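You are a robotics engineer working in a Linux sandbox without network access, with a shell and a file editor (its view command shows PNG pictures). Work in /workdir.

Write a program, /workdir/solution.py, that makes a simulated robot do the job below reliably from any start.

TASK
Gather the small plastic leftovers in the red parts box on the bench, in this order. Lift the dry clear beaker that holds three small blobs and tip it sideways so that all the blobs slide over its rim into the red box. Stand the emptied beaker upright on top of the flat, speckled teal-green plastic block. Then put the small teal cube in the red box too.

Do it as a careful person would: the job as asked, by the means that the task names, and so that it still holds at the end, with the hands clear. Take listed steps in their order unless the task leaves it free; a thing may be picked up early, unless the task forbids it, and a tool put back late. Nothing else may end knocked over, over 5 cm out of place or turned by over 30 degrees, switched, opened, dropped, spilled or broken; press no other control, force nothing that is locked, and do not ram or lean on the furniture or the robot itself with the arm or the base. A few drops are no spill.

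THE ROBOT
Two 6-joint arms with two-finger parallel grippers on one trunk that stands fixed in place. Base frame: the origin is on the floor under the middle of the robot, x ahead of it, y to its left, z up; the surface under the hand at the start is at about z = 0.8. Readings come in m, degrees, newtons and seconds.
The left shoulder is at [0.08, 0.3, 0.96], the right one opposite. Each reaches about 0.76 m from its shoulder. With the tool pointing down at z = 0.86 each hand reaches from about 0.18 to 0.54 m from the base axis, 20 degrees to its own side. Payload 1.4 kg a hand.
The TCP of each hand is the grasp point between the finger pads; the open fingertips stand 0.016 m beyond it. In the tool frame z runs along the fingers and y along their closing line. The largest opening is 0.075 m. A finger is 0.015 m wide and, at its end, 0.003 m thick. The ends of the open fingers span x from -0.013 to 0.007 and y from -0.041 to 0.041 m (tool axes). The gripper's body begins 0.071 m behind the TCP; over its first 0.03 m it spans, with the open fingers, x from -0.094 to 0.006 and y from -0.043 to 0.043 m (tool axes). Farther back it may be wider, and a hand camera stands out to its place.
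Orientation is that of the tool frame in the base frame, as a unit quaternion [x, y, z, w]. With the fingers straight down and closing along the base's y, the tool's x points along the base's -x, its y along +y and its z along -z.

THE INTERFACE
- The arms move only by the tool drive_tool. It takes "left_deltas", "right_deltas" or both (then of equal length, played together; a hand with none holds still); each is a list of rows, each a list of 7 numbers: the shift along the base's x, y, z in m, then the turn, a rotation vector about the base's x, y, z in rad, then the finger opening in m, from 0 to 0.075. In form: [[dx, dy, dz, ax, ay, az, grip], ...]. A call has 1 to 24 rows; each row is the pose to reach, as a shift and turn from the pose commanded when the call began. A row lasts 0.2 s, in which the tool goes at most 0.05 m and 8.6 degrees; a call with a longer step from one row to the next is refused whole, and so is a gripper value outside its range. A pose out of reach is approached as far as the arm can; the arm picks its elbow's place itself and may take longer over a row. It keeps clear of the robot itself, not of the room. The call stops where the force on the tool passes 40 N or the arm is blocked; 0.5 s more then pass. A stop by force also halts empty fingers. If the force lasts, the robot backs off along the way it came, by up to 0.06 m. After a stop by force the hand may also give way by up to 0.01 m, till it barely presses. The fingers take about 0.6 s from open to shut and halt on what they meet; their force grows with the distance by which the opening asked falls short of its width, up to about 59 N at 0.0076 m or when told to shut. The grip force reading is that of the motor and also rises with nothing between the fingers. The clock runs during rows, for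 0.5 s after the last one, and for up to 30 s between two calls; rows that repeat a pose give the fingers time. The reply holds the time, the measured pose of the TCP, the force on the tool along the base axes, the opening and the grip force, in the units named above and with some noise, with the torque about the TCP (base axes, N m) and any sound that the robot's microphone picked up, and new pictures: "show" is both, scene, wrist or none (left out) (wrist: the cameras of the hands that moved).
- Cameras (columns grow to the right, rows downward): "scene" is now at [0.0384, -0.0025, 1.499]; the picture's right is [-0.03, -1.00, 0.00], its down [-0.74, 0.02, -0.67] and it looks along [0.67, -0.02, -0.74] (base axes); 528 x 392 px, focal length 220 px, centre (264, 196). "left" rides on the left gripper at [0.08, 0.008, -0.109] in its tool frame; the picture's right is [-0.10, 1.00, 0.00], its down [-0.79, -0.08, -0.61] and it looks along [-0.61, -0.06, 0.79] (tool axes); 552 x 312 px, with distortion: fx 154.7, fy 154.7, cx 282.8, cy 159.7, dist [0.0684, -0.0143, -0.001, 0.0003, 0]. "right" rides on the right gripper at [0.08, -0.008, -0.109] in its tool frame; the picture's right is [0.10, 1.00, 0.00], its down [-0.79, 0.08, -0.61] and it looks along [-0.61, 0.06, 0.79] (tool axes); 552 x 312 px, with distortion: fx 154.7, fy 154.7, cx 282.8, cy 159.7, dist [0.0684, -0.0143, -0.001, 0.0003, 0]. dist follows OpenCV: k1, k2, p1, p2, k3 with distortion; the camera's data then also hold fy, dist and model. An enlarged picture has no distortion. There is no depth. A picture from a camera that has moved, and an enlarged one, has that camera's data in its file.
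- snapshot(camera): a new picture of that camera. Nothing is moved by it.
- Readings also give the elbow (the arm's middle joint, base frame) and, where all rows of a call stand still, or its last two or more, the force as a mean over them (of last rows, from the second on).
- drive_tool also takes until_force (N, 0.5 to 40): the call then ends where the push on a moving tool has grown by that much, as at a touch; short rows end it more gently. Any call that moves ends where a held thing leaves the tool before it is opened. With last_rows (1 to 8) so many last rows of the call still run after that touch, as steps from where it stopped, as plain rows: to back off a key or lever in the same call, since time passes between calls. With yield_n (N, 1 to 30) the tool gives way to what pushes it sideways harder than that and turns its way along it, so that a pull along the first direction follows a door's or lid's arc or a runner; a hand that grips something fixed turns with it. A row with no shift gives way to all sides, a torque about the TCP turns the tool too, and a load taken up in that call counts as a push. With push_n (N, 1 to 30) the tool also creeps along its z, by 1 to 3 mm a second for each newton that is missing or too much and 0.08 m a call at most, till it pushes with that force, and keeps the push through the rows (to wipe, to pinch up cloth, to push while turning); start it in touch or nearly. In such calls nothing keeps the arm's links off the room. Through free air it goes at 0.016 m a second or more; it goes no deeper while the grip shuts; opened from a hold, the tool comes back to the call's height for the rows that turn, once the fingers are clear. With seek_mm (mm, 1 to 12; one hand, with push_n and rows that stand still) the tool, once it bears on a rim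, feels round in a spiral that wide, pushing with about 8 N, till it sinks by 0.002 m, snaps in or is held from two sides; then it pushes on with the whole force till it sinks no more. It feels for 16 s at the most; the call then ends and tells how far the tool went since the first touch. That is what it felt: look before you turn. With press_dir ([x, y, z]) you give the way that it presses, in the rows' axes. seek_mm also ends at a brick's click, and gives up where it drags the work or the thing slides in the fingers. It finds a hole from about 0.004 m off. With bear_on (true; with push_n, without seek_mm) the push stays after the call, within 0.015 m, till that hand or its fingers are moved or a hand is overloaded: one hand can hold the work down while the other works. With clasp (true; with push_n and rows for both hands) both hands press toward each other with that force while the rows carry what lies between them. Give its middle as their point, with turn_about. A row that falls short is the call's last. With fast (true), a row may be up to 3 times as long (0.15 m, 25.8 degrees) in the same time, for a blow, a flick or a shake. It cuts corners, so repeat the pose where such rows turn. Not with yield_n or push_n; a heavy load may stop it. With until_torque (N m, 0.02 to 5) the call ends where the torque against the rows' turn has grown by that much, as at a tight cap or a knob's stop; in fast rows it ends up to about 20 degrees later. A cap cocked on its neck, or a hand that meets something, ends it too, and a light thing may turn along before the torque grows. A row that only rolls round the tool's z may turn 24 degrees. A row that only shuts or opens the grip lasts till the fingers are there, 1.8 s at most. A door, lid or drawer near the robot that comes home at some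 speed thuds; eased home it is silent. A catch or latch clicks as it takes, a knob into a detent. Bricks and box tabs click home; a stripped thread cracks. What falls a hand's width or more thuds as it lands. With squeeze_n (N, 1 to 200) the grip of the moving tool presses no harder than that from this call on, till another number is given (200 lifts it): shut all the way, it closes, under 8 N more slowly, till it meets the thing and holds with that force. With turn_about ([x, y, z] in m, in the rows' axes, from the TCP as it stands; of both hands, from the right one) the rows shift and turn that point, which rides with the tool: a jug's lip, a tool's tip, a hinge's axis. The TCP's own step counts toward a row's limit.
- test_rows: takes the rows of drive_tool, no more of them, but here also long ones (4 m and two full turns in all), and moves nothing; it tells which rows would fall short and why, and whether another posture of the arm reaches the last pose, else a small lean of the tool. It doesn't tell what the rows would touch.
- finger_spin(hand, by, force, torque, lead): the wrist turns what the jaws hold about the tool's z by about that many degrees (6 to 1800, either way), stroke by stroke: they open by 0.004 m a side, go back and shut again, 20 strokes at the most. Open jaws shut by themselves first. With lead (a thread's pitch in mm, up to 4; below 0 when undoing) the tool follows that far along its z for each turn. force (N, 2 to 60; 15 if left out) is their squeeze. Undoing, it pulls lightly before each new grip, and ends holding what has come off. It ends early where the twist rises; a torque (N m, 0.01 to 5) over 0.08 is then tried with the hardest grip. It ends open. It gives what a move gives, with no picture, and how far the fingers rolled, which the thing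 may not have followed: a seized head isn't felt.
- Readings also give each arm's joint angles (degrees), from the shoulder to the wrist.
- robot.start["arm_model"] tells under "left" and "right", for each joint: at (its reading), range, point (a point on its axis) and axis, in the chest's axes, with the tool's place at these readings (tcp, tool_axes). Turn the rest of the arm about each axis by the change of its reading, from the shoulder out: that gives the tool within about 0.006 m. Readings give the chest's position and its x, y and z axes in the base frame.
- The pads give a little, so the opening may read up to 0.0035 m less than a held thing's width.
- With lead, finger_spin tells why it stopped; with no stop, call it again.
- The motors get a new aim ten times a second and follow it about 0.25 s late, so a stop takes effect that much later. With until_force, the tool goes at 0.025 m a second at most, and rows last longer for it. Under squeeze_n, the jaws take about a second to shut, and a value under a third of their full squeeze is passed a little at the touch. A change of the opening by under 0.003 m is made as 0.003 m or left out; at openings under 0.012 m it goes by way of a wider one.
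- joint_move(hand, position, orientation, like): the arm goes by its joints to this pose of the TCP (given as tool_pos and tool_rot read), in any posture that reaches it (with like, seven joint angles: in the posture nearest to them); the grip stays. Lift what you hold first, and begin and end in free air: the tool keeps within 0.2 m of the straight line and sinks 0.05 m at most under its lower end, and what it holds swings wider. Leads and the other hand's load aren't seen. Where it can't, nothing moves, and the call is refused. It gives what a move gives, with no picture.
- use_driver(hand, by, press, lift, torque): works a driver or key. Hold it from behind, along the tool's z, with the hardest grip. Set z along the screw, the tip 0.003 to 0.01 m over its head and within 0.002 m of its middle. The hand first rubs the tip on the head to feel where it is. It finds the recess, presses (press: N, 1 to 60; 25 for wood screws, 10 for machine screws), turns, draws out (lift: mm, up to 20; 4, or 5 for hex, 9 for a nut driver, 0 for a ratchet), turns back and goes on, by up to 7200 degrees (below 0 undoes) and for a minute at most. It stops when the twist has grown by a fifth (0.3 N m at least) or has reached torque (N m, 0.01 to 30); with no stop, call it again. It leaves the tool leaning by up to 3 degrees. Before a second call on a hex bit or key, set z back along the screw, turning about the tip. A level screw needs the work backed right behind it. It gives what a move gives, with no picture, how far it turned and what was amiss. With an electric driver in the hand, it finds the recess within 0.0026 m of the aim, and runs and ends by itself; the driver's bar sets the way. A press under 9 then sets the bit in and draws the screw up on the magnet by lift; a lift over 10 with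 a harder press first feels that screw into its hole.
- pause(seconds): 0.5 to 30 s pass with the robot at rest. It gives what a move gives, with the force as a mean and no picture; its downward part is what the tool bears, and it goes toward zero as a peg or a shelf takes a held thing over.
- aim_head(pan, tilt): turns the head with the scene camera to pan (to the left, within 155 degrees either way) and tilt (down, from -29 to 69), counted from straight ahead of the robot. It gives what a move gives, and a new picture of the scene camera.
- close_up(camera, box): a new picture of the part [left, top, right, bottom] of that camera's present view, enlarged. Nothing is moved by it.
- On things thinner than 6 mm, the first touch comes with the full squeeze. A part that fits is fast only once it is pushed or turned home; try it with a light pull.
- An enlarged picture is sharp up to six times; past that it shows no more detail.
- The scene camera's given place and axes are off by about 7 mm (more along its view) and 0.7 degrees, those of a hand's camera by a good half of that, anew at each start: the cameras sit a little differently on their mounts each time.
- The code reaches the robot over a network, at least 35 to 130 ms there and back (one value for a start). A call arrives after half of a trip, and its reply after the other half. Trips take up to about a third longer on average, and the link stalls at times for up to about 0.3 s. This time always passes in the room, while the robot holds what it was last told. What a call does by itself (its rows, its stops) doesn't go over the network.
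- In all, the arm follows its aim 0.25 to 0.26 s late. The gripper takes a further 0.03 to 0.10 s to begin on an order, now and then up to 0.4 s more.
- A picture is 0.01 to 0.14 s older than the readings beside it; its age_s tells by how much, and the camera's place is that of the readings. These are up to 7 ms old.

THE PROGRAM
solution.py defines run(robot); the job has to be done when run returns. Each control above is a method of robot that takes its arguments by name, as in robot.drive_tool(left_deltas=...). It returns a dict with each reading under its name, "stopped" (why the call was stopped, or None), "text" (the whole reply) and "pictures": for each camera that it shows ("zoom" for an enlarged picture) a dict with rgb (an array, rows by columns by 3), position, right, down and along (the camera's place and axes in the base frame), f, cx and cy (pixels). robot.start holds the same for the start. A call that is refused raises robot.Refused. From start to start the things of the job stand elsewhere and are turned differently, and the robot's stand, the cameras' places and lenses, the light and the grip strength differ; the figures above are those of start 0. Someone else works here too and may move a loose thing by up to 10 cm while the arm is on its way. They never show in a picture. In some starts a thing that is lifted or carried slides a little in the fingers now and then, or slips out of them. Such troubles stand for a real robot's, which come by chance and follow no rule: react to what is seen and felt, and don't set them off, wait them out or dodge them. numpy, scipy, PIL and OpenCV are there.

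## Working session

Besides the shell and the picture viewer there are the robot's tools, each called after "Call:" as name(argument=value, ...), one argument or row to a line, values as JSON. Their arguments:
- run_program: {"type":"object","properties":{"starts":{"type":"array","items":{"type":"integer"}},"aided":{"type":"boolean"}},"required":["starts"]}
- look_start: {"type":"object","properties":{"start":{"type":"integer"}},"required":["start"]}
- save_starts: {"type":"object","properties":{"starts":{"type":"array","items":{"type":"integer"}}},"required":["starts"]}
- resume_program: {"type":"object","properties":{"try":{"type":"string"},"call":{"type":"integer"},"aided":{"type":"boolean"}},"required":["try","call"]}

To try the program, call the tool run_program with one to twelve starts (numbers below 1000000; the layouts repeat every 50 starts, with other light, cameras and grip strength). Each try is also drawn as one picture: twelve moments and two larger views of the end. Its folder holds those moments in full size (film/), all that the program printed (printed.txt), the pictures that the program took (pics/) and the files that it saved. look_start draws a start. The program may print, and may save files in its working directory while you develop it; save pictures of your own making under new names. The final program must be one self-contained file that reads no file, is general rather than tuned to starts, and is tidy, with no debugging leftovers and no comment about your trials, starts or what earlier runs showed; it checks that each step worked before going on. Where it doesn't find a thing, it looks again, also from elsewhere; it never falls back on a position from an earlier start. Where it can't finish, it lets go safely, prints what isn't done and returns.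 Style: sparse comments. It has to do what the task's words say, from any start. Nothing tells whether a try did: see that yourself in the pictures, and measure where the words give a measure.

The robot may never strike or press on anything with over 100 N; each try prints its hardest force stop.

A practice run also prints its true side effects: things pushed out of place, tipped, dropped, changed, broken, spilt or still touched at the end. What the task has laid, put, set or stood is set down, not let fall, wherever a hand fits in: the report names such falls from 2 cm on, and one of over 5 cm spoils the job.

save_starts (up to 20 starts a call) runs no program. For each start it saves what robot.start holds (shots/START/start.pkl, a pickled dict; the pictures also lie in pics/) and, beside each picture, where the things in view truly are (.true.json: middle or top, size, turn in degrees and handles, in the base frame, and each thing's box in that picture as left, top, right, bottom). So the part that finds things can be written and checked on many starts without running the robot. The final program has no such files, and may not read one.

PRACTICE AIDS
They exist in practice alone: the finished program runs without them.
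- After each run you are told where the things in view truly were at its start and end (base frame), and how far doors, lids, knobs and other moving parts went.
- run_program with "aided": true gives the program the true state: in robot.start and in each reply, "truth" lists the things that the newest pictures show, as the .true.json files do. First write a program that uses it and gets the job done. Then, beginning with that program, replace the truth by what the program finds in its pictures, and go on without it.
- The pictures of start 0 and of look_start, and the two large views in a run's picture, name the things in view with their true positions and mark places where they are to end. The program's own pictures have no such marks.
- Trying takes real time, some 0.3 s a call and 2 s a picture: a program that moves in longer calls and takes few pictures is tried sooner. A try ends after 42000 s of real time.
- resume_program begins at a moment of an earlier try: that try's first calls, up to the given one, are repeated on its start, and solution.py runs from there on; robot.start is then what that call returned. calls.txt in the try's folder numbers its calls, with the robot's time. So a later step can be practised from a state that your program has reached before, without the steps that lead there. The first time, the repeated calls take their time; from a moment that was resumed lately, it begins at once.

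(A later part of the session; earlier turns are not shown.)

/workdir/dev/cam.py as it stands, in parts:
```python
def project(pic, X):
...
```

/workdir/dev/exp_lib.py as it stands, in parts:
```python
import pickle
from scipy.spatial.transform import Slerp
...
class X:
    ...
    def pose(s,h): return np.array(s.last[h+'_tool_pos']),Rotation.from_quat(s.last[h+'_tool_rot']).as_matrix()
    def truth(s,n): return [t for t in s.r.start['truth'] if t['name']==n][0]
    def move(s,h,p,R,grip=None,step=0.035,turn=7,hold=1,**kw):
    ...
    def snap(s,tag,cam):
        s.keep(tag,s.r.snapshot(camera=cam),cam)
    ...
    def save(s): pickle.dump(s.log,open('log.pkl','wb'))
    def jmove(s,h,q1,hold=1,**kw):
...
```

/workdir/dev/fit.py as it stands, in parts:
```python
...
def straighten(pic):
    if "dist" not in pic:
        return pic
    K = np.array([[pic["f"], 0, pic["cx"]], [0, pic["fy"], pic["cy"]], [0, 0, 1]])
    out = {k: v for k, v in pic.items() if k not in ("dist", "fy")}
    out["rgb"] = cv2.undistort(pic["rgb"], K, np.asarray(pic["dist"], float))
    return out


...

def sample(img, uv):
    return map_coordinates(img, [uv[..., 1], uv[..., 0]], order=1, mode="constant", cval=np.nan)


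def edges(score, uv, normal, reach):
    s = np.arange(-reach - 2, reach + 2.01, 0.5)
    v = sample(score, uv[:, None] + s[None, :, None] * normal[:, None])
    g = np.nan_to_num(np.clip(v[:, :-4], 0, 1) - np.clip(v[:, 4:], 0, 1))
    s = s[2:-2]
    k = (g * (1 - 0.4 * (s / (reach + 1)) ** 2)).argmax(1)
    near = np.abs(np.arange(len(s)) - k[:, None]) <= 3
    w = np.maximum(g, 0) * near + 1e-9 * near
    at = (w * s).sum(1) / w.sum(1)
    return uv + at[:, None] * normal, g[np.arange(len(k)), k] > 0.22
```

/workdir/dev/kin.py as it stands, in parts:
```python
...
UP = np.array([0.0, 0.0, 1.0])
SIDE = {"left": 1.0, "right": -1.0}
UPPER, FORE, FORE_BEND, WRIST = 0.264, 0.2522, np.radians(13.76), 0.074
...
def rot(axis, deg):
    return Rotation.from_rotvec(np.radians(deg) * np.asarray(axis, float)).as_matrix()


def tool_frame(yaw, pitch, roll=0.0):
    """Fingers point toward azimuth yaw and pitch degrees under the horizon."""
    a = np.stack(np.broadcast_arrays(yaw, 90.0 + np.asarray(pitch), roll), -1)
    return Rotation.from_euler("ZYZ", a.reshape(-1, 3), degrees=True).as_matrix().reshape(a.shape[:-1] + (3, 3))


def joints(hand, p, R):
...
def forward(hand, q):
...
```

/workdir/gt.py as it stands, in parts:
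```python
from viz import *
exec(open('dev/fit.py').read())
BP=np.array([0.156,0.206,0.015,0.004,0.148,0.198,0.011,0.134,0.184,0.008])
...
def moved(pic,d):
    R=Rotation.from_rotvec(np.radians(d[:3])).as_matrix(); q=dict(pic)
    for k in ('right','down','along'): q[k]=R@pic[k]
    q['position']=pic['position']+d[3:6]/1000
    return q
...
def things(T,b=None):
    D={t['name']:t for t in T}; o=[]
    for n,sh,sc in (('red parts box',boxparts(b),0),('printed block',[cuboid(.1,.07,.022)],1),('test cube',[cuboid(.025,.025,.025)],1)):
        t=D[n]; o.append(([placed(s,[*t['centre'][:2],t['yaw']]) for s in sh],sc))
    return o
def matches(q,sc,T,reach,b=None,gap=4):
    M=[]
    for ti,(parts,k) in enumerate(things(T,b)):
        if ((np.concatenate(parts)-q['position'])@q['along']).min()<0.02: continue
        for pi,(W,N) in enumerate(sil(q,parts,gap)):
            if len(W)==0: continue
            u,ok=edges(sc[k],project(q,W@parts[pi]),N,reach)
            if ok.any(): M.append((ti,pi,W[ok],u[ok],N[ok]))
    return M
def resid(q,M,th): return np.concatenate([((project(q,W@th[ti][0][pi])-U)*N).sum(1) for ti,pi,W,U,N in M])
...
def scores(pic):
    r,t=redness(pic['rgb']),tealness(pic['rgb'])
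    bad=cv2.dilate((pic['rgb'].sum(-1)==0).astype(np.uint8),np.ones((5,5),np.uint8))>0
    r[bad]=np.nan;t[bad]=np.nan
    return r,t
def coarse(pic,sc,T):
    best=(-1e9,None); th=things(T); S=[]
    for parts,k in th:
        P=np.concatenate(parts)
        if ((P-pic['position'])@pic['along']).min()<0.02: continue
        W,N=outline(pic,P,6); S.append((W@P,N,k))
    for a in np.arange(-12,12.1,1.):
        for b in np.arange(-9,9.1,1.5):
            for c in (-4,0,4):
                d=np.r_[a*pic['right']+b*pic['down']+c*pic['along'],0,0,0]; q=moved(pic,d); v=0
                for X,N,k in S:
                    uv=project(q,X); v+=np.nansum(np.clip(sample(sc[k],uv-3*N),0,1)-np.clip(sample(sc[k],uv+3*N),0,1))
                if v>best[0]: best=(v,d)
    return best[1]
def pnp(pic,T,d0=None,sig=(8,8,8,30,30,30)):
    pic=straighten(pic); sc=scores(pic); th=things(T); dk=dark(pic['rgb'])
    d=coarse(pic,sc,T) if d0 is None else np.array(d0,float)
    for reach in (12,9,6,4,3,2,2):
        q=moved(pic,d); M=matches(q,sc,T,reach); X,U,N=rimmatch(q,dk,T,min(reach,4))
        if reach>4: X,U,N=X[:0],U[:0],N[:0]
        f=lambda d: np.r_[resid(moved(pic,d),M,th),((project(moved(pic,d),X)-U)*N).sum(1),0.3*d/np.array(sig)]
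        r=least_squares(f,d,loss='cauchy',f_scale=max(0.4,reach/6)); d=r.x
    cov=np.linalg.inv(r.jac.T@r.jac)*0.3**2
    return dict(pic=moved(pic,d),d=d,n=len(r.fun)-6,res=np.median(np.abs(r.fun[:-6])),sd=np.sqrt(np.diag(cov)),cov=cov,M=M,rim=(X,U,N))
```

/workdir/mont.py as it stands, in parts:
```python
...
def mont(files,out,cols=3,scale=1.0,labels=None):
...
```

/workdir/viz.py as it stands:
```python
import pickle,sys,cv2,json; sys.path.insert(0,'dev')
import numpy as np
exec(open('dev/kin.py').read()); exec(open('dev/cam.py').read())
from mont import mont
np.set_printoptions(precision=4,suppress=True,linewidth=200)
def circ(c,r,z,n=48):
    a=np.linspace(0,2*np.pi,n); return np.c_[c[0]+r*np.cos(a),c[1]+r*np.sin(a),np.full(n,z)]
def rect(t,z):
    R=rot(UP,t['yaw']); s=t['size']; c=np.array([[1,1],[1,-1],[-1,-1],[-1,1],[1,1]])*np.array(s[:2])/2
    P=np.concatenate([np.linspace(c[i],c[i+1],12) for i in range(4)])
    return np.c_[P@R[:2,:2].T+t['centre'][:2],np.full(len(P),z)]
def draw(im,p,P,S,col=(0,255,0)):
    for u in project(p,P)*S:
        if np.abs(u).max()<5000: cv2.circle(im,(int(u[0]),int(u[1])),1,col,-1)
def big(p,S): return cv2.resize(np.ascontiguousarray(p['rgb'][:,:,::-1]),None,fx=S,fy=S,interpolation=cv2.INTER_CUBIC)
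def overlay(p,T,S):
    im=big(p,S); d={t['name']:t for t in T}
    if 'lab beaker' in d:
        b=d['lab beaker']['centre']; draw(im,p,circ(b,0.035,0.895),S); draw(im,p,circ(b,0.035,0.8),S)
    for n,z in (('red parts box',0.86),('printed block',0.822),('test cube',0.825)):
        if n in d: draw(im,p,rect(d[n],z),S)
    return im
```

View /workdir/v/a.png

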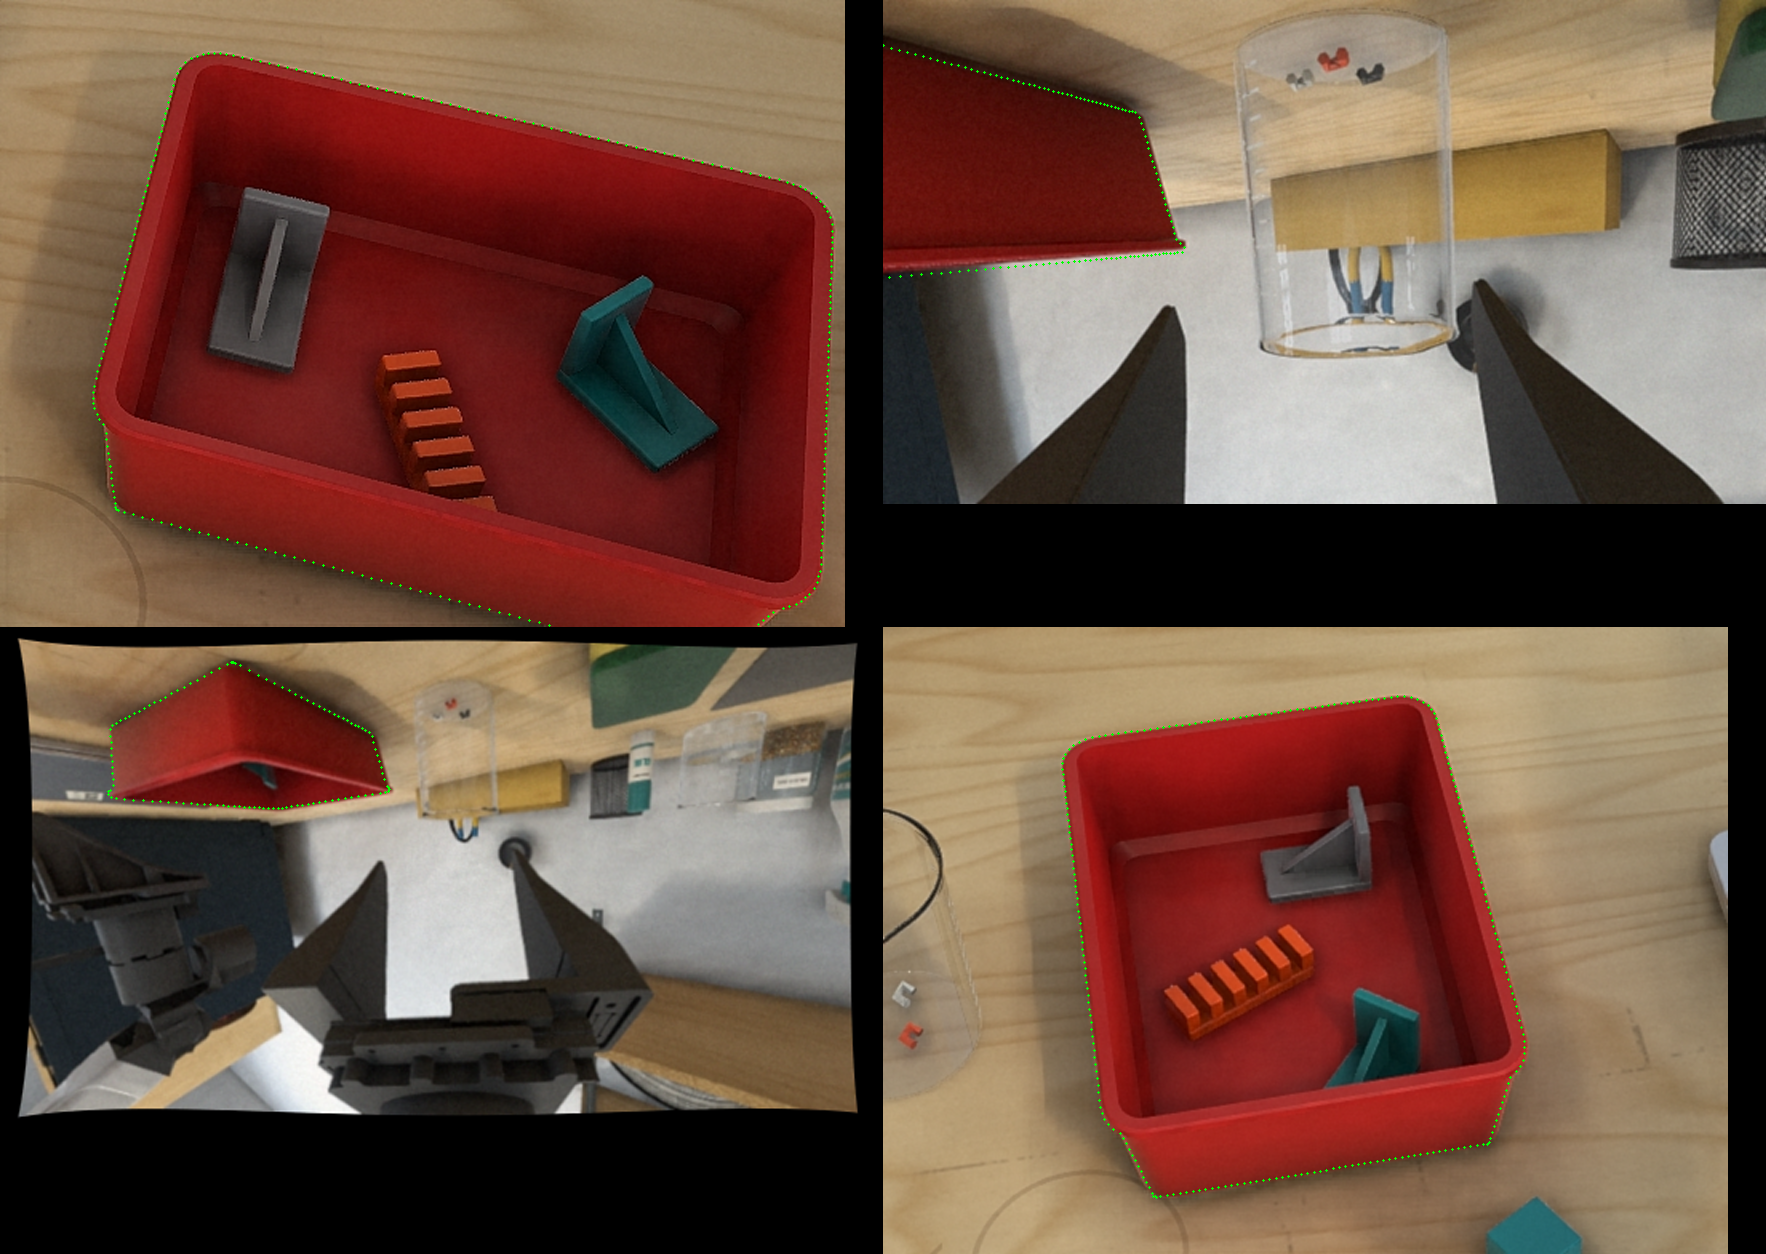

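```bash
cd /workdir; sed -i 's/^BP=.*/BP=np.array([0.156,0.206,0.015,0.004,0.15,0.2,0.011,0.130,0.180,0.002])/' gt.py; cat > t1.py <<'E'
from gt import *
from multiprocessing import Pool
def job(a):
    s,e,T=a; r=pnp(e['pic'],T); h=e['tag'][4:]
    tcp=np.array(e['read'][h+'_tool_pos']); R=Rotation.from_quat(e['read'][h+'_tool_rot']).as_matrix()
    return dict(s=s,h=h,q=np.delete(e['read'][h+'_joint angles'],2),tcp=tcp,R=R,d=r['d'],sd=r['sd'],cov=r['cov'],n=r['n'],res=r['res'],cam={k:v for k,v in e['pic'].items() if k!='rgb'},F=e['read'][h+'_wrist_force'],tq=e['read'][h+'_ft_torque'])
if __name__=='__main__':
    J=[]
    for s in (2,8,21):
        L=pickle.load(open(f'runs/005_start{s}/log.pkl','rb')); T=json.load(open(f'shots/{s}/pics/000_scene.true.json'))['things']
        J+=[(s,e,T) for e in L[6:]]
    O=Pool(2).map(job,J); pickle.dump(O,open('cal.pkl','wb'))
    np.set_printoptions(precision=1,suppress=True,linewidth=200,sign=' ')
    for o in O[:48]:
        d=o['d']; Rd=Rotation.from_rotvec(np.radians(d[:3])).as_matrix(); c=o['cam']['position']
        dt=(c+d[3:]/1000+Rd@(o['tcp']-c)-o['tcp'])*1000; A=rot(UP,SIDE[o['h']]*o['q'][0])
        print(o['h'][0],np.round(o['q']).astype(int),'rot',A@d[:3],'tcp',A@dt,o['n'],round(o['res'],2),round(o['sd'][3:].max(),1))
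E
export OMP_NUM_THREADS=1 OPENBLAS_NUM_THREADS=1; time python3 t1.py
```

```text
l [ 17 -18 102  63  83   1] rot [-0.5 -5.5  1.8] tcp [-10.2  -3.5  11.4] 134 0.4 1.3
l [ 16 -14 102  64 100  10] rot [-0.8 -5.7  1.5] tcp [-8.3 -3.4  8.9] 166 0.4 0.7
l [ 11 -30 112  58  97   6] rot [-0.7 -5.9  2.2] tcp [-25.2  -2.3  16.4] 125 0.29 1.6
l [ 22 -16 113  47  91  16] rot [-0.4 -5.3  1.5] tcp [-6.4 -5.1 13.5] 123 0.28 1.0
l [ 19  -4 112  47  73  25] rot [ 0.1 -5.1  1.7] tcp [-6.8 -5.7  7.7] 139 0.41 0.7
l [ 32 -15 110  40  73  25] rot [-0.1 -4.   2.1] tcp [ -4.8 -14.2  17.9] 119 0.14 1.2
l [ 33  -8 111  36  73  11] rot [-0.5 -4.6  1.6] tcp [-3.3 -9.2 12.7] 132 0.36 0.9
l [  22    6  104   38   75    7] rot [-0.4 -4.8  1.3] tcp [-3.  -5.6 10.8] 149 0.36 0.6
l [30  7 93 54 72 -2] rot [-0.3 -4.6  1.6] tcp [-1.4 -6.9  8.6] 138 0.37 0.9
l [42  6 88 50 72 -4] rot [-0.8 -5.5  1.5] tcp [ -5.7 -10.2   6.3] 107 0.27 1.3
l [ 42  10  85  55  78 -13] rot [-0.9 -5.7  1.3] tcp [ -4.5 -11.5   5.1] 103 0.25 1.6
l [ 28  17  86  46  75 -12] rot [-0.8 -5.3  1.8] tcp [-5.5 -6.4  8.1] 109 0.18 1.4
l [ 32   3  90  57  72 -33] rot [-0.4 -5.5  2.1] tcp [ -7.9 -10.9   8.3] 98 0.3 1.8
l [ 14   0  90  59  67 -34] rot [-0.7 -4.1  1.3] tcp [-3.3 -1.3 14.9] 110 0.5 2.0
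l [16  5 81 76 68 -8] rot [ 0.5 -5.   1.8] tcp [-8.7 -5.3 10. ] 126 0.34 1.2
l [  6  25  67  70  70 -20] rot [-0.1 -4.3  1.5] tcp [-3.3  2.2 12.1] 135 0.33 0.9
l [ 11  16  69  68  80 -32] rot [-0.3 -4.2  1.7] tcp [-3.6  3.1 19.2] 128 0.43 1.4
l [ 40  27  73  59  78 -28] rot [-0.8 -6.1  1.1] tcp [-0.7 -6.5  1.1] 112 0.15 0.9
l [50 20 63 67 83 -4] rot [-0.8 -5.8  1.1] tcp [ -4.3 -11.4   5.1] 119 0.2 1.3
l [ 47  35  48  79  90 -11] rot [-0.9 -6.5  0.6] tcp [-4.4 -8.8 -0.8] 112 0.38 1.7
l [ 35  45  35  73  94 -24] rot [-1.3 -5.5  1.1] tcp [-5.6 -7.8  6.2] 127 0.46 1.3
l [ 27  19  65  77  99  26] rot [-0.2 -5.3  1.3] tcp [-3.1 -7.7  7. ] 143 0.24 1.1
l [ 12  20  86  56  82  30] rot [-0.3 -5.1  2. ] tcp [-6.4 -0.2  5.5] 165 0.16 0.6
l [ 58  13  81  58 102  -4] rot [-0.7 -6.2  1.2] tcp [ -1.6 -14.5   4.3] 105 0.38 1.8
l [ 36   8 104  30  91 -11] rot [ 0.5 -4.6  1.7] tcp [ -1.5 -13.3  15.5] 127 0.52 0.7
l [ 44  -6 106  29 105 -19] rot [-1.2 -6.   0.9] tcp [ -8.  -10.8  13. ] 125 0.18 1.3
l [ 49  -5 106  36  90  16] rot [-1.8 -4.4  0.2] tcp [-9.1 -3.  20.9] 109 0.42 1.5
l [  49    4  108   31   95   16] rot [ 0.4 -5.2  1.2] tcp [  2.  -17.2   7.8] 145 0.51 0.9
l [ 33  -2 120  20  66  27] rot [ 0.2 -4.8  1.2] tcp [ -4.5 -12.4   9. ] 144 0.15 0.4
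l [ 27 -25 135  18  81  28] rot [-0.4 -4.8  1.7] tcp [ -9.  -12.3  18.1] 133 0.4 1.0
l [ 24 -30 136  23  78   4] rot [-0.3 -5.4  1.2] tcp [-10.4  -9.2  15.3] 125 0.49 1.1
l [ 26 -34 145  10  77   1] rot [-0.7 -4.8  1.6] tcp [-10.1  -8.4  18.6] 121 0.5 1.0
l [ 17 -14 134  12  67  13] rot [-0.4 -5.1  1.3] tcp [-8.8 -5.  13.7] 129 0.3 0.8
l [ 24 -27 132  28 111  -6] rot [-0.5 -5.2  1.4] tcp [-12.9  -4.1  22.2] 147 0.45 0.8
l [ 24 -28 121  41  84 -32] rot [-0.7 -4.1  1.3] tcp [-10.3  -4.9  27. ] 110 0.54 1.5
l [  7 -36 147  21  71 -35] rot [-0.9 -4.6  1.4] tcp [-13.2   4.1  21.5] 117 0.24 0.8
r [  6   1  86  62  81 -15] rot [ 0.7  0.4 -2.9] tcp [-6.6 -2.   1.7] 129 0.13 1.9
r [ 34  14  87  47  94 -20] rot [ 0.7  0.  -2. ] tcp [-2.2 -1.6 -1.6] 136 0.1 0.9
r [24 15 96 31 90 -1] rot [ 0.9 -1.1 -1.6] tcp [-5.3 -2.7 -3.1] 192 0.46 0.5
r [ 22  -1 112  33  82  27] rot [ 0.1  0.  -2.9] tcp [-5.3  2.2 -2. ] 146 0.33 0.8
r [ 22 -28 137  22  87  13] rot [ 0.8  0.2 -3.1] tcp [-8.9  5.9 -0.8] 140 0.36 0.9
r [ 27 -25 135  21 100 -22] rot [ 1.4 -1.  -2.1] tcp [-5.7 -0.6 -5.2] 147 0.42 0.7
r [ 26 -22 129  28  72 -20] rot [ 0.7  1.5 -2.9] tcp [-5.8  3.1  0.4] 137 0.11 0.7
r [  6 -20 126  28  83 -28] rot [ 1.8  0.2 -2.2] tcp [-6.7 -1.3 -2.2] 164 0.35 0.6
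r [  8 -46 136  29  94 -25] rot [ 2.2 -0.2 -1.7] tcp [-5.7 -3.3 -3.4] 166 0.41 0.6
r [ 36 -16 106  56  99   5] rot [ 0.1 -0.9 -2.4] tcp [-9.5  1.8 -2.2] 134 0.34 1.5
r [27 30 70 52 93 -6] rot [ 0.  -0.  -2.6] tcp [-3.8  0.9  0.2] 163 0.09 0.5
r [  57   44   40   72  113   33] rot [-0.7 -1.3 -2.1] tcp [-10.3   1.9  -0.9] 163 0.3 0.7
real	0m31.596s
user	0m56.846s
sys	0m0.568s
```

```bash
cd /workdir; cat > t2.py <<'E'
from gt import *
O=pickle.load(open('cal.pkl','rb'))
np.set_printoptions(precision=2,suppress=True,linewidth=200,sign=' ')
def grav(h,q):
    r=np.radians(q); fore=r[1]+r[2]-FORE_BEND; pit=r[1:4].sum()
    P,R=forward(h,q)
    t4=0.6*(np.sin(pit)*(0.074+0.06*np.sin(r[4]))); t3=t4+np.sin(fore)*0.2522*1.3; t2=t3+np.sin(r[1])*0.264*2.6
    return np.array([0,t2,t3,t4,0,0])*9.81
def model(o,x,terms):
    q,_=joints(o['h'],o['tcp'],o['R']); dq=x[:6].copy(); k=12
    if 'g' in terms: dq[1:4]+=x[k:k+3]*grav(o['h'],q)[1:4]; k+=3
    if 's' in terms: dq+=x[k:k+6]*(q-[25,0,100,40,90,0])/57; k+=6
    P,R=forward(o['h'],q+dq); c=o['cam']
    cp=o['R'].T@(c['position']-o['tcp'])+x[9:12]/1000
    Rd=R@Rotation.from_rotvec(np.radians(x[6:9])).as_matrix()@o['R'].T
    return np.r_[np.degrees(Rotation.from_matrix(Rd).as_rotvec()),(P+R@cp-c['position'])*1000]
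for s in (2,8,21):
  for h in SIDE:
    S=[o for o in O if o['s']==s and o['h']==h]
    if h=='left': print('mount sd',np.std([o['R'].T@(o['cam']['position']-o['tcp']) for o in S],0)*1000)
    for terms in (['','g','gs'] if h=='left' else ['']):
        sig=np.r_[[4]*6,[.4]*3,[3]*3,[0.5]*3*('g' in terms),[2]*6*('s' in terms)]
        def f(x): return np.r_[np.concatenate([np.linalg.solve(np.linalg.cholesky(o['cov']*4+np.diag([.01]*3+[.3]*3)),model(o,x,terms)-o['d']) for o in S]),x/sig]
        r=least_squares(f,np.zeros(len(sig)),loss='cauchy',f_scale=1.5)
        E=np.array([model(o,r.x,terms)-o['d'] for o in S])
        print(s,h,terms,'cost',round(r.cost),'med',np.median(np.abs(E),0),'\n    ',r.x)
E
python3 t2.py
```

```text
mount sd [ 0.23  0.27  0.2 ]
2 left  cost 313 med [ 0.65  0.37  0.55  5.44  4.24  4.41] 
     [ 1.2   1.47 -2.39 -2.02  0.13  1.9  -0.14 -2.57 -0.07 19.49  1.24 -9.57]
2 left g cost 294 med [ 0.83  0.72  0.42  5.91  3.5   5.23] 
     [ 0.71 -3.49  6.75 -4.73 -0.23  2.03 -0.36 -0.9  -0.05  6.9   0.85 -4.91  0.26 -1.25  1.56]
2 left gs cost 251 med [ 0.72  0.51  0.4   5.84  3.81  5.35] 
     [ 0.61 -2.55  5.54 -3.31 -0.11  1.92 -0.09 -1.27 -0.09 10.03  2.4   0.21  0.03 -1.3   1.9   1.59  1.62  0.26 -0.16 -0.22 -0.54]
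2 right  cost 54 med [ 0.25  0.22  0.23  1.85  1.45  1.88] 
     [ 0.26  0.33 -0.95  1.82  0.97  2.65  0.23 -1.33  0.02  6.06 -0.16  1.61]
mount sd [ 0.28  0.2   0.19]
8 left  cost 160 med [ 0.35  0.23  0.26  2.96  2.25  4.25] 
     [  0.52   1.08  -0.71   0.2    1.47  -0.07  -0.34  -1.07  -0.03   3.89   1.05 -10.78]
8 left g cost 154 med [ 0.38  0.27  0.26  2.54  2.08  4.1 ] 
     [ 0.49  0.36 -1.94  0.09  1.35 -0.09 -0.5  -0.9  -0.02  3.63  0.75 -8.66  0.06  0.36  0.73]
8 left gs cost 145 med [ 0.34  0.26  0.24  2.05  2.01  3.99] 
     [ 0.5   0.5  -1.88  0.75  1.36 -0.1  -0.5  -1.05 -0.01  5.02  0.59 -7.26  0.08  0.12  1.03  0.11  0.73  0.9   0.48 -0.27 -0.16]
8 right  cost 70 med [ 0.46  0.21  0.33  1.39  2.32  5.41] 
     [ 0.04  1.11 -0.29  2.6   1.64 -3.16 -0.5   0.07 -0.01 -0.77 -0.3   2.07]
mount sd [ 0.2   0.32  0.26]
21 left  cost 140 med [ 0.25  0.14  0.13  1.92  1.44  1.21] 
     [-0.08  0.96 -0.44  1.46 -0.01 -3.8   0.08 -0.17 -0.05  0.13  2.78 -5.05]
21 left g cost 135 med [ 0.23  0.1   0.15  1.64  1.    1.19] 
     [-0.11  0.32 -2.57  1.7  -0.07 -3.83  0.02 -0.11 -0.06 -0.39  2.86 -3.21  0.07  0.61  0.06]
21 left gs cost 122 med [ 0.18  0.1   0.11  1.31  0.85  1.47] 
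     [-0.14 -0.41 -3.93  1.88 -0.13 -3.87 -0.01 -0.11 -0.05  0.22  2.61 -1.43  0.28  0.83  0.76 -0.05 -0.43  0.88  0.95 -0.45 -0.23]
21 right  cost 44 med [ 0.21  0.24  0.3   1.15  1.21  1.81] 
     [ 0.09 -0.29  0.5  -0.14 -0.03 -1.24  0.18 -0.54 -0.1   3.34  7.57  0.33]
```

```bash
cd /workdir; cat > t3.py <<'E'
from gt import *
s=2
L=pickle.load(open(f'runs/005_start{s}/log.pkl','rb')); T=json.load(open(f'shots/{s}/pics/000_scene.true.json'))['things']
ims=[]
for k in (1,24,34,30):
    r=pnp(L[6+k]['pic'],T); q=r['pic']; S=3; im=big(q,S); th=things(T)
    for ti,pi,W,U,N in r['M']:
        uv=project(q,W@th[ti][0][pi]); e=((U-uv)*N).sum(1)
        for a,n,ee in zip(uv,N,e):
            a=(a+0.5)*S-0.5; cv2.line(im,tuple(a.astype(int)),tuple((a+n*ee*S*5).astype(int)),(0,255,0),1)
    X,U,N=r['rim']; uv=project(q,X); e=((U-uv)*N).sum(1)
    for a,n,ee in zip(uv,N,e):
        a=(a+0.5)*S-0.5; cv2.line(im,tuple(a.astype(int)),tuple((a+n*ee*S*5).astype(int)),(255,255,0),1)
    ims.append(im[:520,100:1100])
mont(ims,'v/a.png',2,0.9)
E
python3 t3.py
```

```text
(no output)
```

View /workdir/v/a.png

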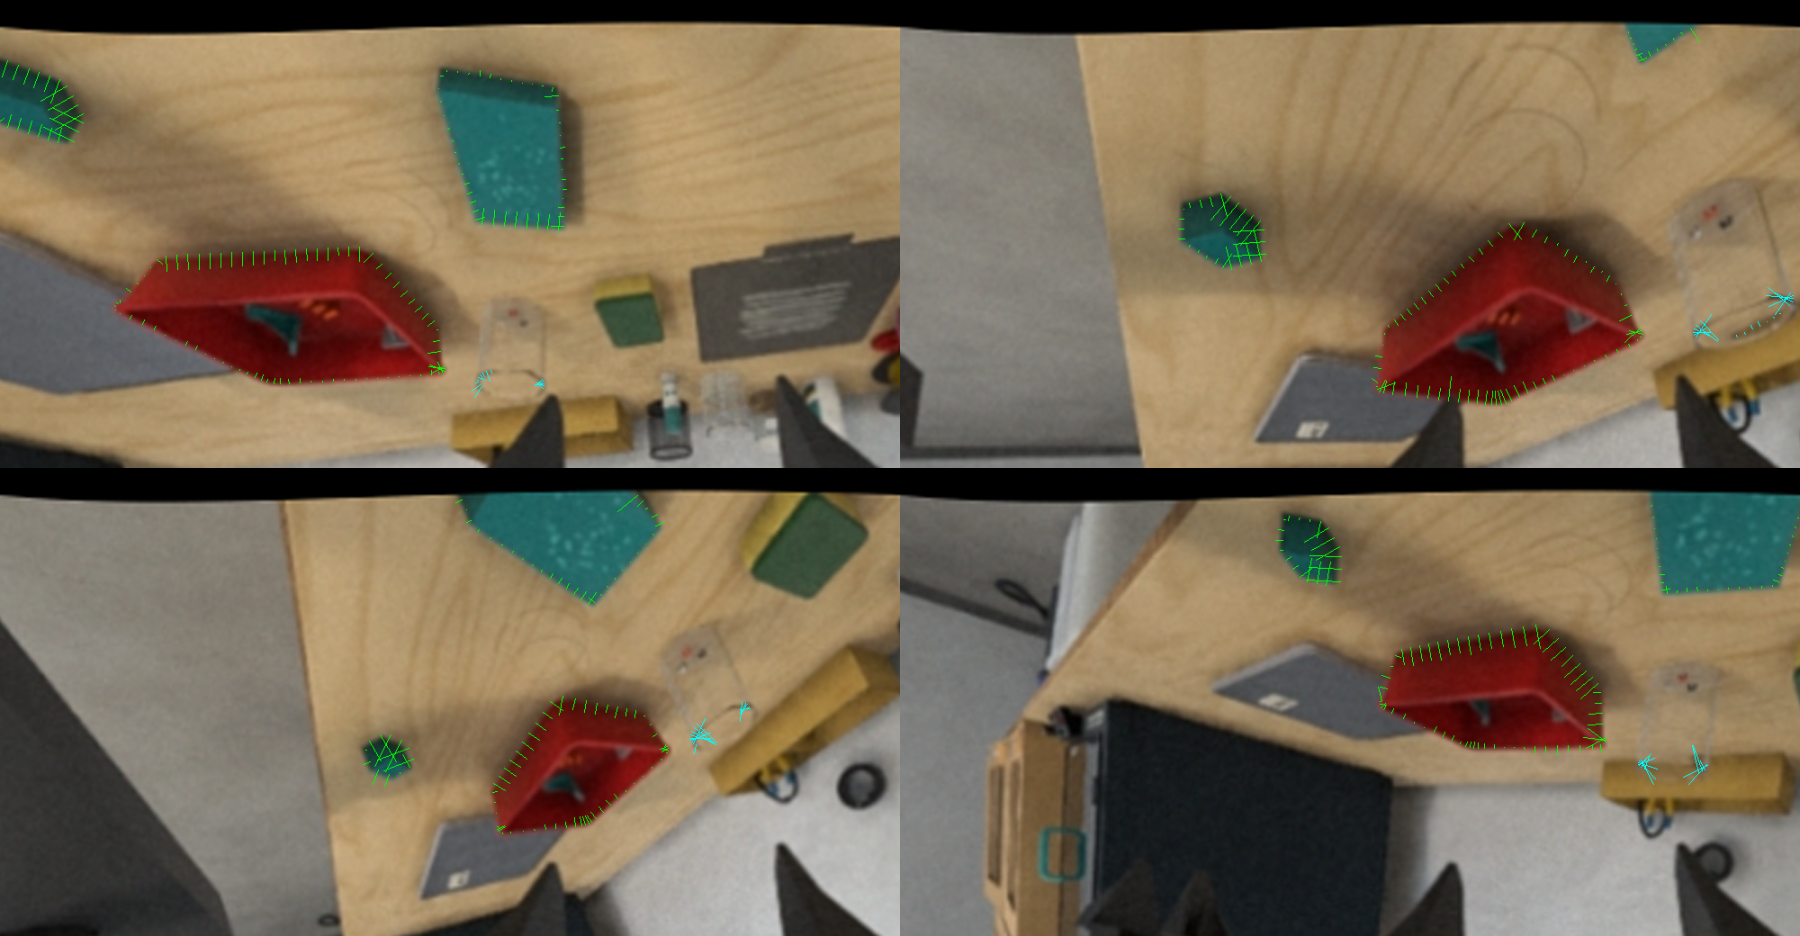

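```bash
cd /workdir; python3 - <<'E'
s=open('dev/fit.py').read()
s=s[:s.index('def sample')]+'''def sample(img, uv):
    at = np.nan_to_num(uv, nan=-9.0).astype(np.float32).reshape(-1, uv.shape[-2], 2) - 0.5
    out = cv2.remap(img, at, None, cv2.INTER_LINEAR, borderMode=cv2.BORDER_CONSTANT, borderValue=(np.nan,) * 4)
    return out.reshape(uv.shape[:-1] + img.shape[2:])


def edges(score, rgb, uv, normal, reach):
    s = np.arange(-reach - 2, reach + 2.01, 0.5)
    v = np.clip(sample(score, uv[:, None] + s[None, :, None] * normal[:, None]), 0, 1)
    g = np.nan_to_num(v[:, :-4] - v[:, 4:])
    k = (g * (1 - 0.4 * (s[2:-2] / (reach + 1)) ** 2)).argmax(1)
    ok = g[np.arange(len(k)), k] > 0.2
    at = s[2:-2][k]
    t = np.arange(-3, 3.01, 0.5)
    for _ in range(2):
        c = sample(rgb, uv[:, None] + (at[:, None] + t)[..., None] * normal[:, None])
        step = c[:, :2].mean(1) - c[:, -2:].mean(1)
        share = ((c - c[:, None, -2:].mean(2)) * step[:, None]).sum(-1) / ((step ** 2).sum(-1)[:, None] + 1e-6)
        shift = 0.5 * share[:, 1:-1].sum(1) - 2.75
        ok &= np.abs(shift) < 2.5
        at = at + np.where(ok, shift, 0)
    return uv + at[:, None] * normal, ok
'''
s=s.replace('''K = np.array([[pic["f"], 0, pic["cx"]], [0, pic["fy"], pic["cy"]], [0, 0, 1]])''','''K = np.array([[pic["f"], 0, pic["cx"] - 0.5], [0, pic["fy"], pic["cy"] - 0.5], [0, 0, 1]])''')
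open('dev/fit.py','w').write(s)
s=open('gt.py').read()
s=s.replace("edges(sc[k],project","edges(sc[k],sc[2],project").replace("    return r,t\n","    c=(pic['rgb'].astype(np.float32)/255)**GAM; c[bad]=np.nan\n    return r,t,c\nGAM=1.0\n")
s=s.replace("uv=project(q,X); v+=","uv=project(q,X); v+=")
s=s.replace("f=lambda d: np.r_[resid(moved(pic,d),M,th),((project(moved(pic,d),X)-U)*N).sum(1),0.3*d/np.array(sig)]","f=lambda d: np.r_[resid(moved(pic,d),M,th)-d[6],((project(moved(pic,d),X)-U)*N).sum(1),0.3*d[:6]/np.array(sig),d[6]]")
s=s.replace("    for reach in (12,9","    d=np.r_[d[:6],0]\n    for reach in (12,9")
s=s.replace("cov=np.linalg.inv(r.jac.T@r.jac)*0.3**2","cov=np.linalg.inv(r.jac.T@r.jac)[:6,:6]*0.3**2; bias=d[6]; d=d[:6]").replace("M=M,","M=M,bias=bias,")
open('gt.py','w').write(s)
s=open('t1.py').read()
s=s.replace("n=r['n'],","n=r['n'],bias=r['bias'],").replace("for o in O[:48]:","print(np.median([o['res'] for o in O]),[(s,h,np.median([o['bias'] for o in O if o['s']==s and o['h']==h]).round(2)) for s in (2,8,21) for h in SIDE])\n    for o in O[:0]:")
open('t1.py','w').write(s)
E
export OMP_NUM_THREADS=1 OPENBLAS_NUM_THREADS=1; python3 t1.py; python3 t2.py
```

```text
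0.1664180401249542 [(2, 'left', np.float64(0.3)), (2, 'right', np.float64(0.37)), (8, 'left', np.float64(0.22)), (8, 'right', np.float64(0.45)), (21, 'left', np.float64(0.14)), (21, 'right', np.float64(0.36))]
mount sd [ 0.23  0.27  0.2 ]
2 left  cost 212 med [ 0.16  0.18  0.21  2.9   2.52  2.63] 
     [ 0.24 -1.4   1.23 -4.04 -0.4   1.79 -0.03 -0.62  0.04  7.86 -1.74 -3.96]
2 left g cost 192 med [ 0.25  0.43  0.17  2.23  2.73  2.02] 
     [ 0.33 -3.34  6.64 -4.77 -0.59  1.78 -0.28 -0.54 -0.03  3.43  0.26 -1.69  0.19 -1.12  1.19]
2 left gs cost 171 med [ 0.23  0.35  0.32  2.63  1.45  2.13] 
     [ 0.37 -3.32  5.41 -3.64 -0.52  1.67 -0.05 -0.66 -0.08  4.9   2.26  3.68  0.07 -1.    1.61  1.04  1.13  0.2  -0.14 -0.78 -0.31]
2 right  cost 48 med [ 0.13  0.08  0.14  1.14  1.13  1.12] 
     [-0.05  0.36 -0.34  0.98  0.56  2.29  0.34 -0.37  0.05  0.7  -0.76  1.11]
mount sd [ 0.28  0.2   0.19]
8 left  cost 110 med [ 0.23  0.34  0.16  1.27  1.39  2.5 ] 
     [ 0.46  0.4   0.07 -0.16  1.4  -0.24 -0.23 -0.8  -0.03  2.76  0.83 -6.8 ]
8 left g cost 105 med [ 0.22  0.3   0.16  1.43  1.39  2.53] 
     [ 0.46 -0.29 -0.62 -0.26  1.37 -0.25 -0.26 -0.67 -0.03  2.21  0.84 -5.05  0.06  0.25  0.47]
8 left gs cost 82 med [ 0.21  0.15  0.11  0.93  1.12  1.58] 
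     [ 0.53 -0.56 -0.32 -0.2   1.36 -0.25 -0.3  -0.56 -0.03  2.72  0.86 -2.86  0.03  0.19  0.55 -0.33 -0.05 -0.33 -0.52 -0.87 -0.56]
8 right  cost 64 med [ 0.3   0.21  0.22  0.9   1.56  3.26] 
     [-0.12  0.83 -0.01  3.33  1.09 -3.32  0.    0.02  0.03 -9.54 -1.82 10.24]
mount sd [ 0.2   0.32  0.26]
21 left  cost 137 med [ 0.18  0.12  0.19  1.11  0.93  1.72] 
     [-0.11  0.55  0.01  1.21 -0.13 -3.9   0.1   0.05 -0.02 -1.39  1.57 -0.6 ]
21 left g cost 133 med [ 0.18  0.16  0.18  1.04  1.02  1.64] 
     [-0.05  0.8  -1.5   1.39 -0.08 -3.86  0.13 -0.02 -0.02 -0.55  1.8  -0.3  -0.01  0.33  0.01]
21 left gs cost 112 med [ 0.19  0.12  0.14  1.11  0.71  1.6 ] 
     [-0.14 -0.17 -1.72  1.36 -0.33 -3.96  0.03  0.04 -0.02 -0.98  1.65  1.38  0.15  0.46  0.19 -0.52 -1.24 -0.39 -0.25 -0.74 -0.33]
21 right  cost 32 med [ 0.15  0.12  0.25  0.87  1.89  1.06] 
     [-0.03 -0.22  0.42 -0.02 -0.37 -1.21  0.41 -0.27 -0.1   0.67  5.01  3.13]
```

```bash
cd /workdir; cat > t3.py <<'E'
from gt import *
np.set_printoptions(precision=1,suppress=True,linewidth=200,sign=' ')
L=pickle.load(open('runs/004_start2/log.pkl','rb')); T=json.load(open('shots/2/pics/000_scene.true.json'))['things']
for k in range(4,9):
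    e=L[k]; r=pnp(e['pic'],T); d=r['d']; tcp=np.array(e['read']['left_tool_pos']); c=e['pic']['position']; A=rot(UP,e['read']['left_joint angles'][0])
    Rd=Rotation.from_rotvec(np.radians(d[:3])).as_matrix()
    print(A@d[:3],A@(c+d[3:]/1000+Rd@(tcp-c)-tcp)*1000,r['sd'],r['n'],round(r['res'],2),e['read']['left_joint angles'])
O=pickle.load(open('cal.pkl','rb'))
for o in sorted([o for o in O if o['s']==2 and o['h']=='left'],key=lambda o:o['q'][1])[::2]:
    d=o['d']; Rd=Rotation.from_rotvec(np.radians(d[:3])).as_matrix(); c=o['cam']['position']
    dt=(c+d[3:]/1000+Rd@(o['tcp']-c)-o['tcp'])*1000; A=rot(UP,SIDE[o['h']]*o['q'][0])
    print(np.round(o['q']).astype(int),'rot',A@d[:3],'tcp',A@dt,o['n'],round(o['res'],2),round(o['sd'][3:].max(),1))
E
python3 t3.py
```

```text
[ -1.1 -10.    1.4] [ 3.9 -2.1 43.4] [ 0.2  0.1  0.1  0.9  0.7  1.1] 99 0.19 [24.5, 49.1, 0.0, 25.4, 72.6, 86.9, -2.5]
[-1.4 -4.5  1.1] [-12.2  -2.1   8.2] [ 0.1  0.1  0.2  1.1  0.4  0.7] 98 0.16 [24.5, 21.1, 0.0, 92.6, 11.4, 87.0, -2.0]
[-1.  -4.9  0.4] [ 1.5 -3.4 12.8] [ 0.1  0.1  0.1  0.6  0.5  0.6] 127 0.3 [24.5, 17.2, 0.0, 116.9, -12.0, 87.0, -1.9]
[-0.9 -3.5  2.3] [ -2.7 -10.6  16.2] [ 0.1  0.1  0.1  0.7  0.7  0.5] 111 0.28 [24.7, 24.3, 0.0, 119.2, -22.6, 87.1, -1.9]
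[-1.5 -4.8  1.7] [-4.8 -5.9 13.7] [ 0.1  0.1  0.1  0.5  0.7  0.3] 121 0.24 [24.7, 30.3, 0.0, 112.0, -21.4, 87.1, -1.9]
[  7 -36 147  21  71 -35] rot [-1.3 -4.3  0.7] tcp [-2.2 -1.4 13.3] 119 0.13 0.7
[ 11 -30 112  58  97   6] rot [-1.4 -5.   0.8] tcp [-3.7  1.4 10.2] 129 0.19 1.7
[ 24 -28 121  41  84 -32] rot [-1.5 -4.6  0.8] tcp [-2.3 -4.8 12.9] 109 0.12 1.0
[ 27 -25 135  18  81  28] rot [-1.3 -4.7  0.6] tcp [-3.  -5.8 12.4] 132 0.13 1.0
[ 22 -16 113  47  91  16] rot [-1.1 -5.2  1.1] tcp [-1.5 -2.2  7.1] 119 0.13 1.1
[ 17 -14 134  12  67  13] rot [-1.  -4.5  0.7] tcp [-3.2 -3.6 10.2] 128 0.13 0.9
[ 33  -8 111  36  73  11] rot [-1.3 -4.3  1.1] tcp [-0.9 -4.6 10.2] 132 0.14 0.8
[ 49  -5 106  36  90  16] rot [-1.3 -4.6  1. ] tcp [ 1.6 -8.  11. ] 112 0.17 1.1
[ 33  -2 120  20  66  27] rot [-1.2 -4.   0.7] tcp [-1.4 -6.4  9.8] 142 0.16 0.5
[ 32   3  90  57  72 -33] rot [-1.2 -4.7  1.5] tcp [-0.8 -6.   6.9] 101 0.17 1.7
[16  5 81 76 68 -8] rot [-0.8 -4.4  1.5] tcp [-0.7 -0.4  2.5] 129 0.15 1.0
[42  6 88 50 72 -4] rot [-1.3 -4.5  1.3] tcp [-0.2 -7.6  8. ] 107 0.18 1.2
[ 36   8 104  30  91 -11] rot [-1.2 -4.6  1. ] tcp [ 2.1 -7.1  9.9] 123 0.14 0.6
[ 58  13  81  58 102  -4] rot [-1.2 -5.2  1. ] tcp [  3.9 -11.    6. ] 106 0.2 1.3
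[ 28  17  86  46  75 -12] rot [-1.1 -4.5  1.4] tcp [-0.5 -5.1  7.1] 111 0.17 1.5
[50 20 63 67 83 -4] rot [-0.8 -4.9  1.4] tcp [  2.1 -11.8   4.9] 125 0.19 1.2
[  6  25  67  70  70 -20] rot [-0.8 -4.2  1.4] tcp [-1.5  0.7  4. ] 132 0.16 0.7
[ 47  35  48  79  90 -11] rot [-1.1 -5.1  1.3] tcp [  1.6 -11.    2.3] 113 0.21 1.3
```

```bash
cd /workdir; sed -i 's/^import pickle$/import pickle,functools\nprint=functools.partial(print,file=open("log.txt","w",buffering=1))/' dev/exp_lib.py; cat > dev/e3.py <<'E'
def run(robot):
    x=X(robot); h='left'
    B=np.array(x.truth('lab beaker')['centre'])
    x.move(h,[0.42,0.28,1.0],tool_frame(0,70))
    x.move(h,[0.45,0.12,1.08],tool_frame(-60,10))
    az=np.degrees(np.arctan2(B[1]-0.3,B[0]-0.06)); u=rot(UP,az)[:,0]
    x.move(h,np.r_[B[:2]-0.05*u[:2],1.03],tool_frame(az,60))
    x.snap('cal_left',h); x.snap('cal_left',h)
    x.last=robot.pause(seconds=2); x.snap('cal_left',h)
    x.cmd[h]=x.pose(h)
    for q in ([24.5,40,40,67,87,-2],[24.5,45,32,70,87,-2],[24.5,49,25.4,72.6,87,-2],[24.5,55,25.4,66,87,-2],[24.5,60,26,50,87,-2],[24.5,62,30,30,87,-2],[24.5,55,40,30,87,-2],[24.5,50,55,10,87,-2],[24.5,30,70,40,87,-2]):
        x.jmove(h,np.array(q,float),hold=0); x.snap('cal_left',h); x.snap('cal_left',h)
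    x.save()
E
cat dev/kin.py dev/exp_lib.py dev/e3.py > solution.py; python3 -c "
import sys; sys.path.insert(0,'dev')
from kin import *
for q in ([24.5,55,25.4,66,87,-2],[24.5,60,26,50,87,-2],[24.5,62,30,30,87,-2],[24.5,55,40,30,87,-2],[24.5,50,55,10,87,-2],[24.5,30,70,40,87,-2]):
  P,R=forward('left',np.array(q,float)); print(P.round(3),(P+R@[.105,0,-.118]).round(3))"
```

```text
[0.57  0.06  0.987] [0.436 0.132 1.027]
[0.625 0.035 0.965] [0.486 0.109 0.977]
[0.676 0.011 0.971] [0.539 0.085 0.944]
[0.655 0.021 0.976] [0.517 0.095 0.957]
[0.67  0.014 0.983] [0.537 0.086 0.937]
[0.534 0.076 0.993] [0.396 0.15  1.015]
```

Call:
run_program(
  starts=[2],
  aided=true,
)

```text
start 2: the program ran to its end; ended at 21 s after 34 calls; force stops 0; side effects: none; picture: runs/006_start2/film.png
truly, at the start (base frame, m): lab beaker middle [0.598, 0.044, 0.847], turned -53.0 degrees; red parts box middle [0.527, -0.136, 0.83], turned 172.0 degrees; printed block middle [0.413, 0.133, 0.811], turned -18.0 degrees; test cube middle [0.327, -0.119, 0.812], turned -131.0 degrees; laptop lid middle [0.504, -0.436, 0.813], turned to -0.0 degrees (shut 0.0, open 125.0); laptop middle [0.504, -0.436, 0.805], turned -90.0 degrees; printed bracket middle [0.539, -0.198, 0.821], turned -138.0 degrees; cable comb middle [0.507, -0.133, 0.811], turned -163.0 degrees; sponge middle [0.61, 0.18, 0.816]; printed bracket middle [0.555, -0.079, 0.821], turned 172.0 degrees; used print sheet middle [0.668, 0.375, 0.801], turned -90.0 degrees; glue stick middle [0.81, 0.2, 0.848], turned -90.0 degrees
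truly, at the end (base frame, m): lab beaker middle [0.598, 0.044, 0.847], turned -53.0 degrees; red parts box middle [0.527, -0.136, 0.83], turned 172.0 degrees; printed block middle [0.413, 0.133, 0.811], turned -18.0 degrees; test cube middle [0.327, -0.119, 0.812], turned -131.0 degrees; laptop lid middle [0.504, -0.436, 0.813], turned to -0.0 degrees (shut 0.0, open 125.0); laptop middle [0.504, -0.436, 0.805], turned -90.0 degrees; printed bracket middle [0.539, -0.198, 0.821], turned -138.0 degrees; cable comb middle [0.507, -0.133, 0.811], turned -163.0 degrees; sponge middle [0.61, 0.18, 0.816]; printed bracket middle [0.555, -0.079, 0.821], turned 172.0 degrees; glue stick middle [0.81, 0.2, 0.848], turned -90.0 degrees; pliers handle middle [0.867, -0.069, 0.876], turned to 0.0 degrees (shut 0.0, open 28.0); used print sheet middle [0.668, 0.375, 0.801], turned -90.0 degrees; small pliers middle [0.867, -0.091, 0.86], turned -90.0 degrees; beaker of water middle [0.85, 0.285, 0.847], turned -90.0 degrees; short coiled lead middle [0.927, 0.032, 0.826], turned -20.0 degrees
truly, parts that move: laptop lid turns from 0 (shut) to 125 (open) degrees: -0 at the start, -0 to -0 on the way, -0 at the end; pliers handle turns from 0 (shut) to 28 (open) degrees: 0 at the start, 0 to 0 on the way, 0 at the end
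```

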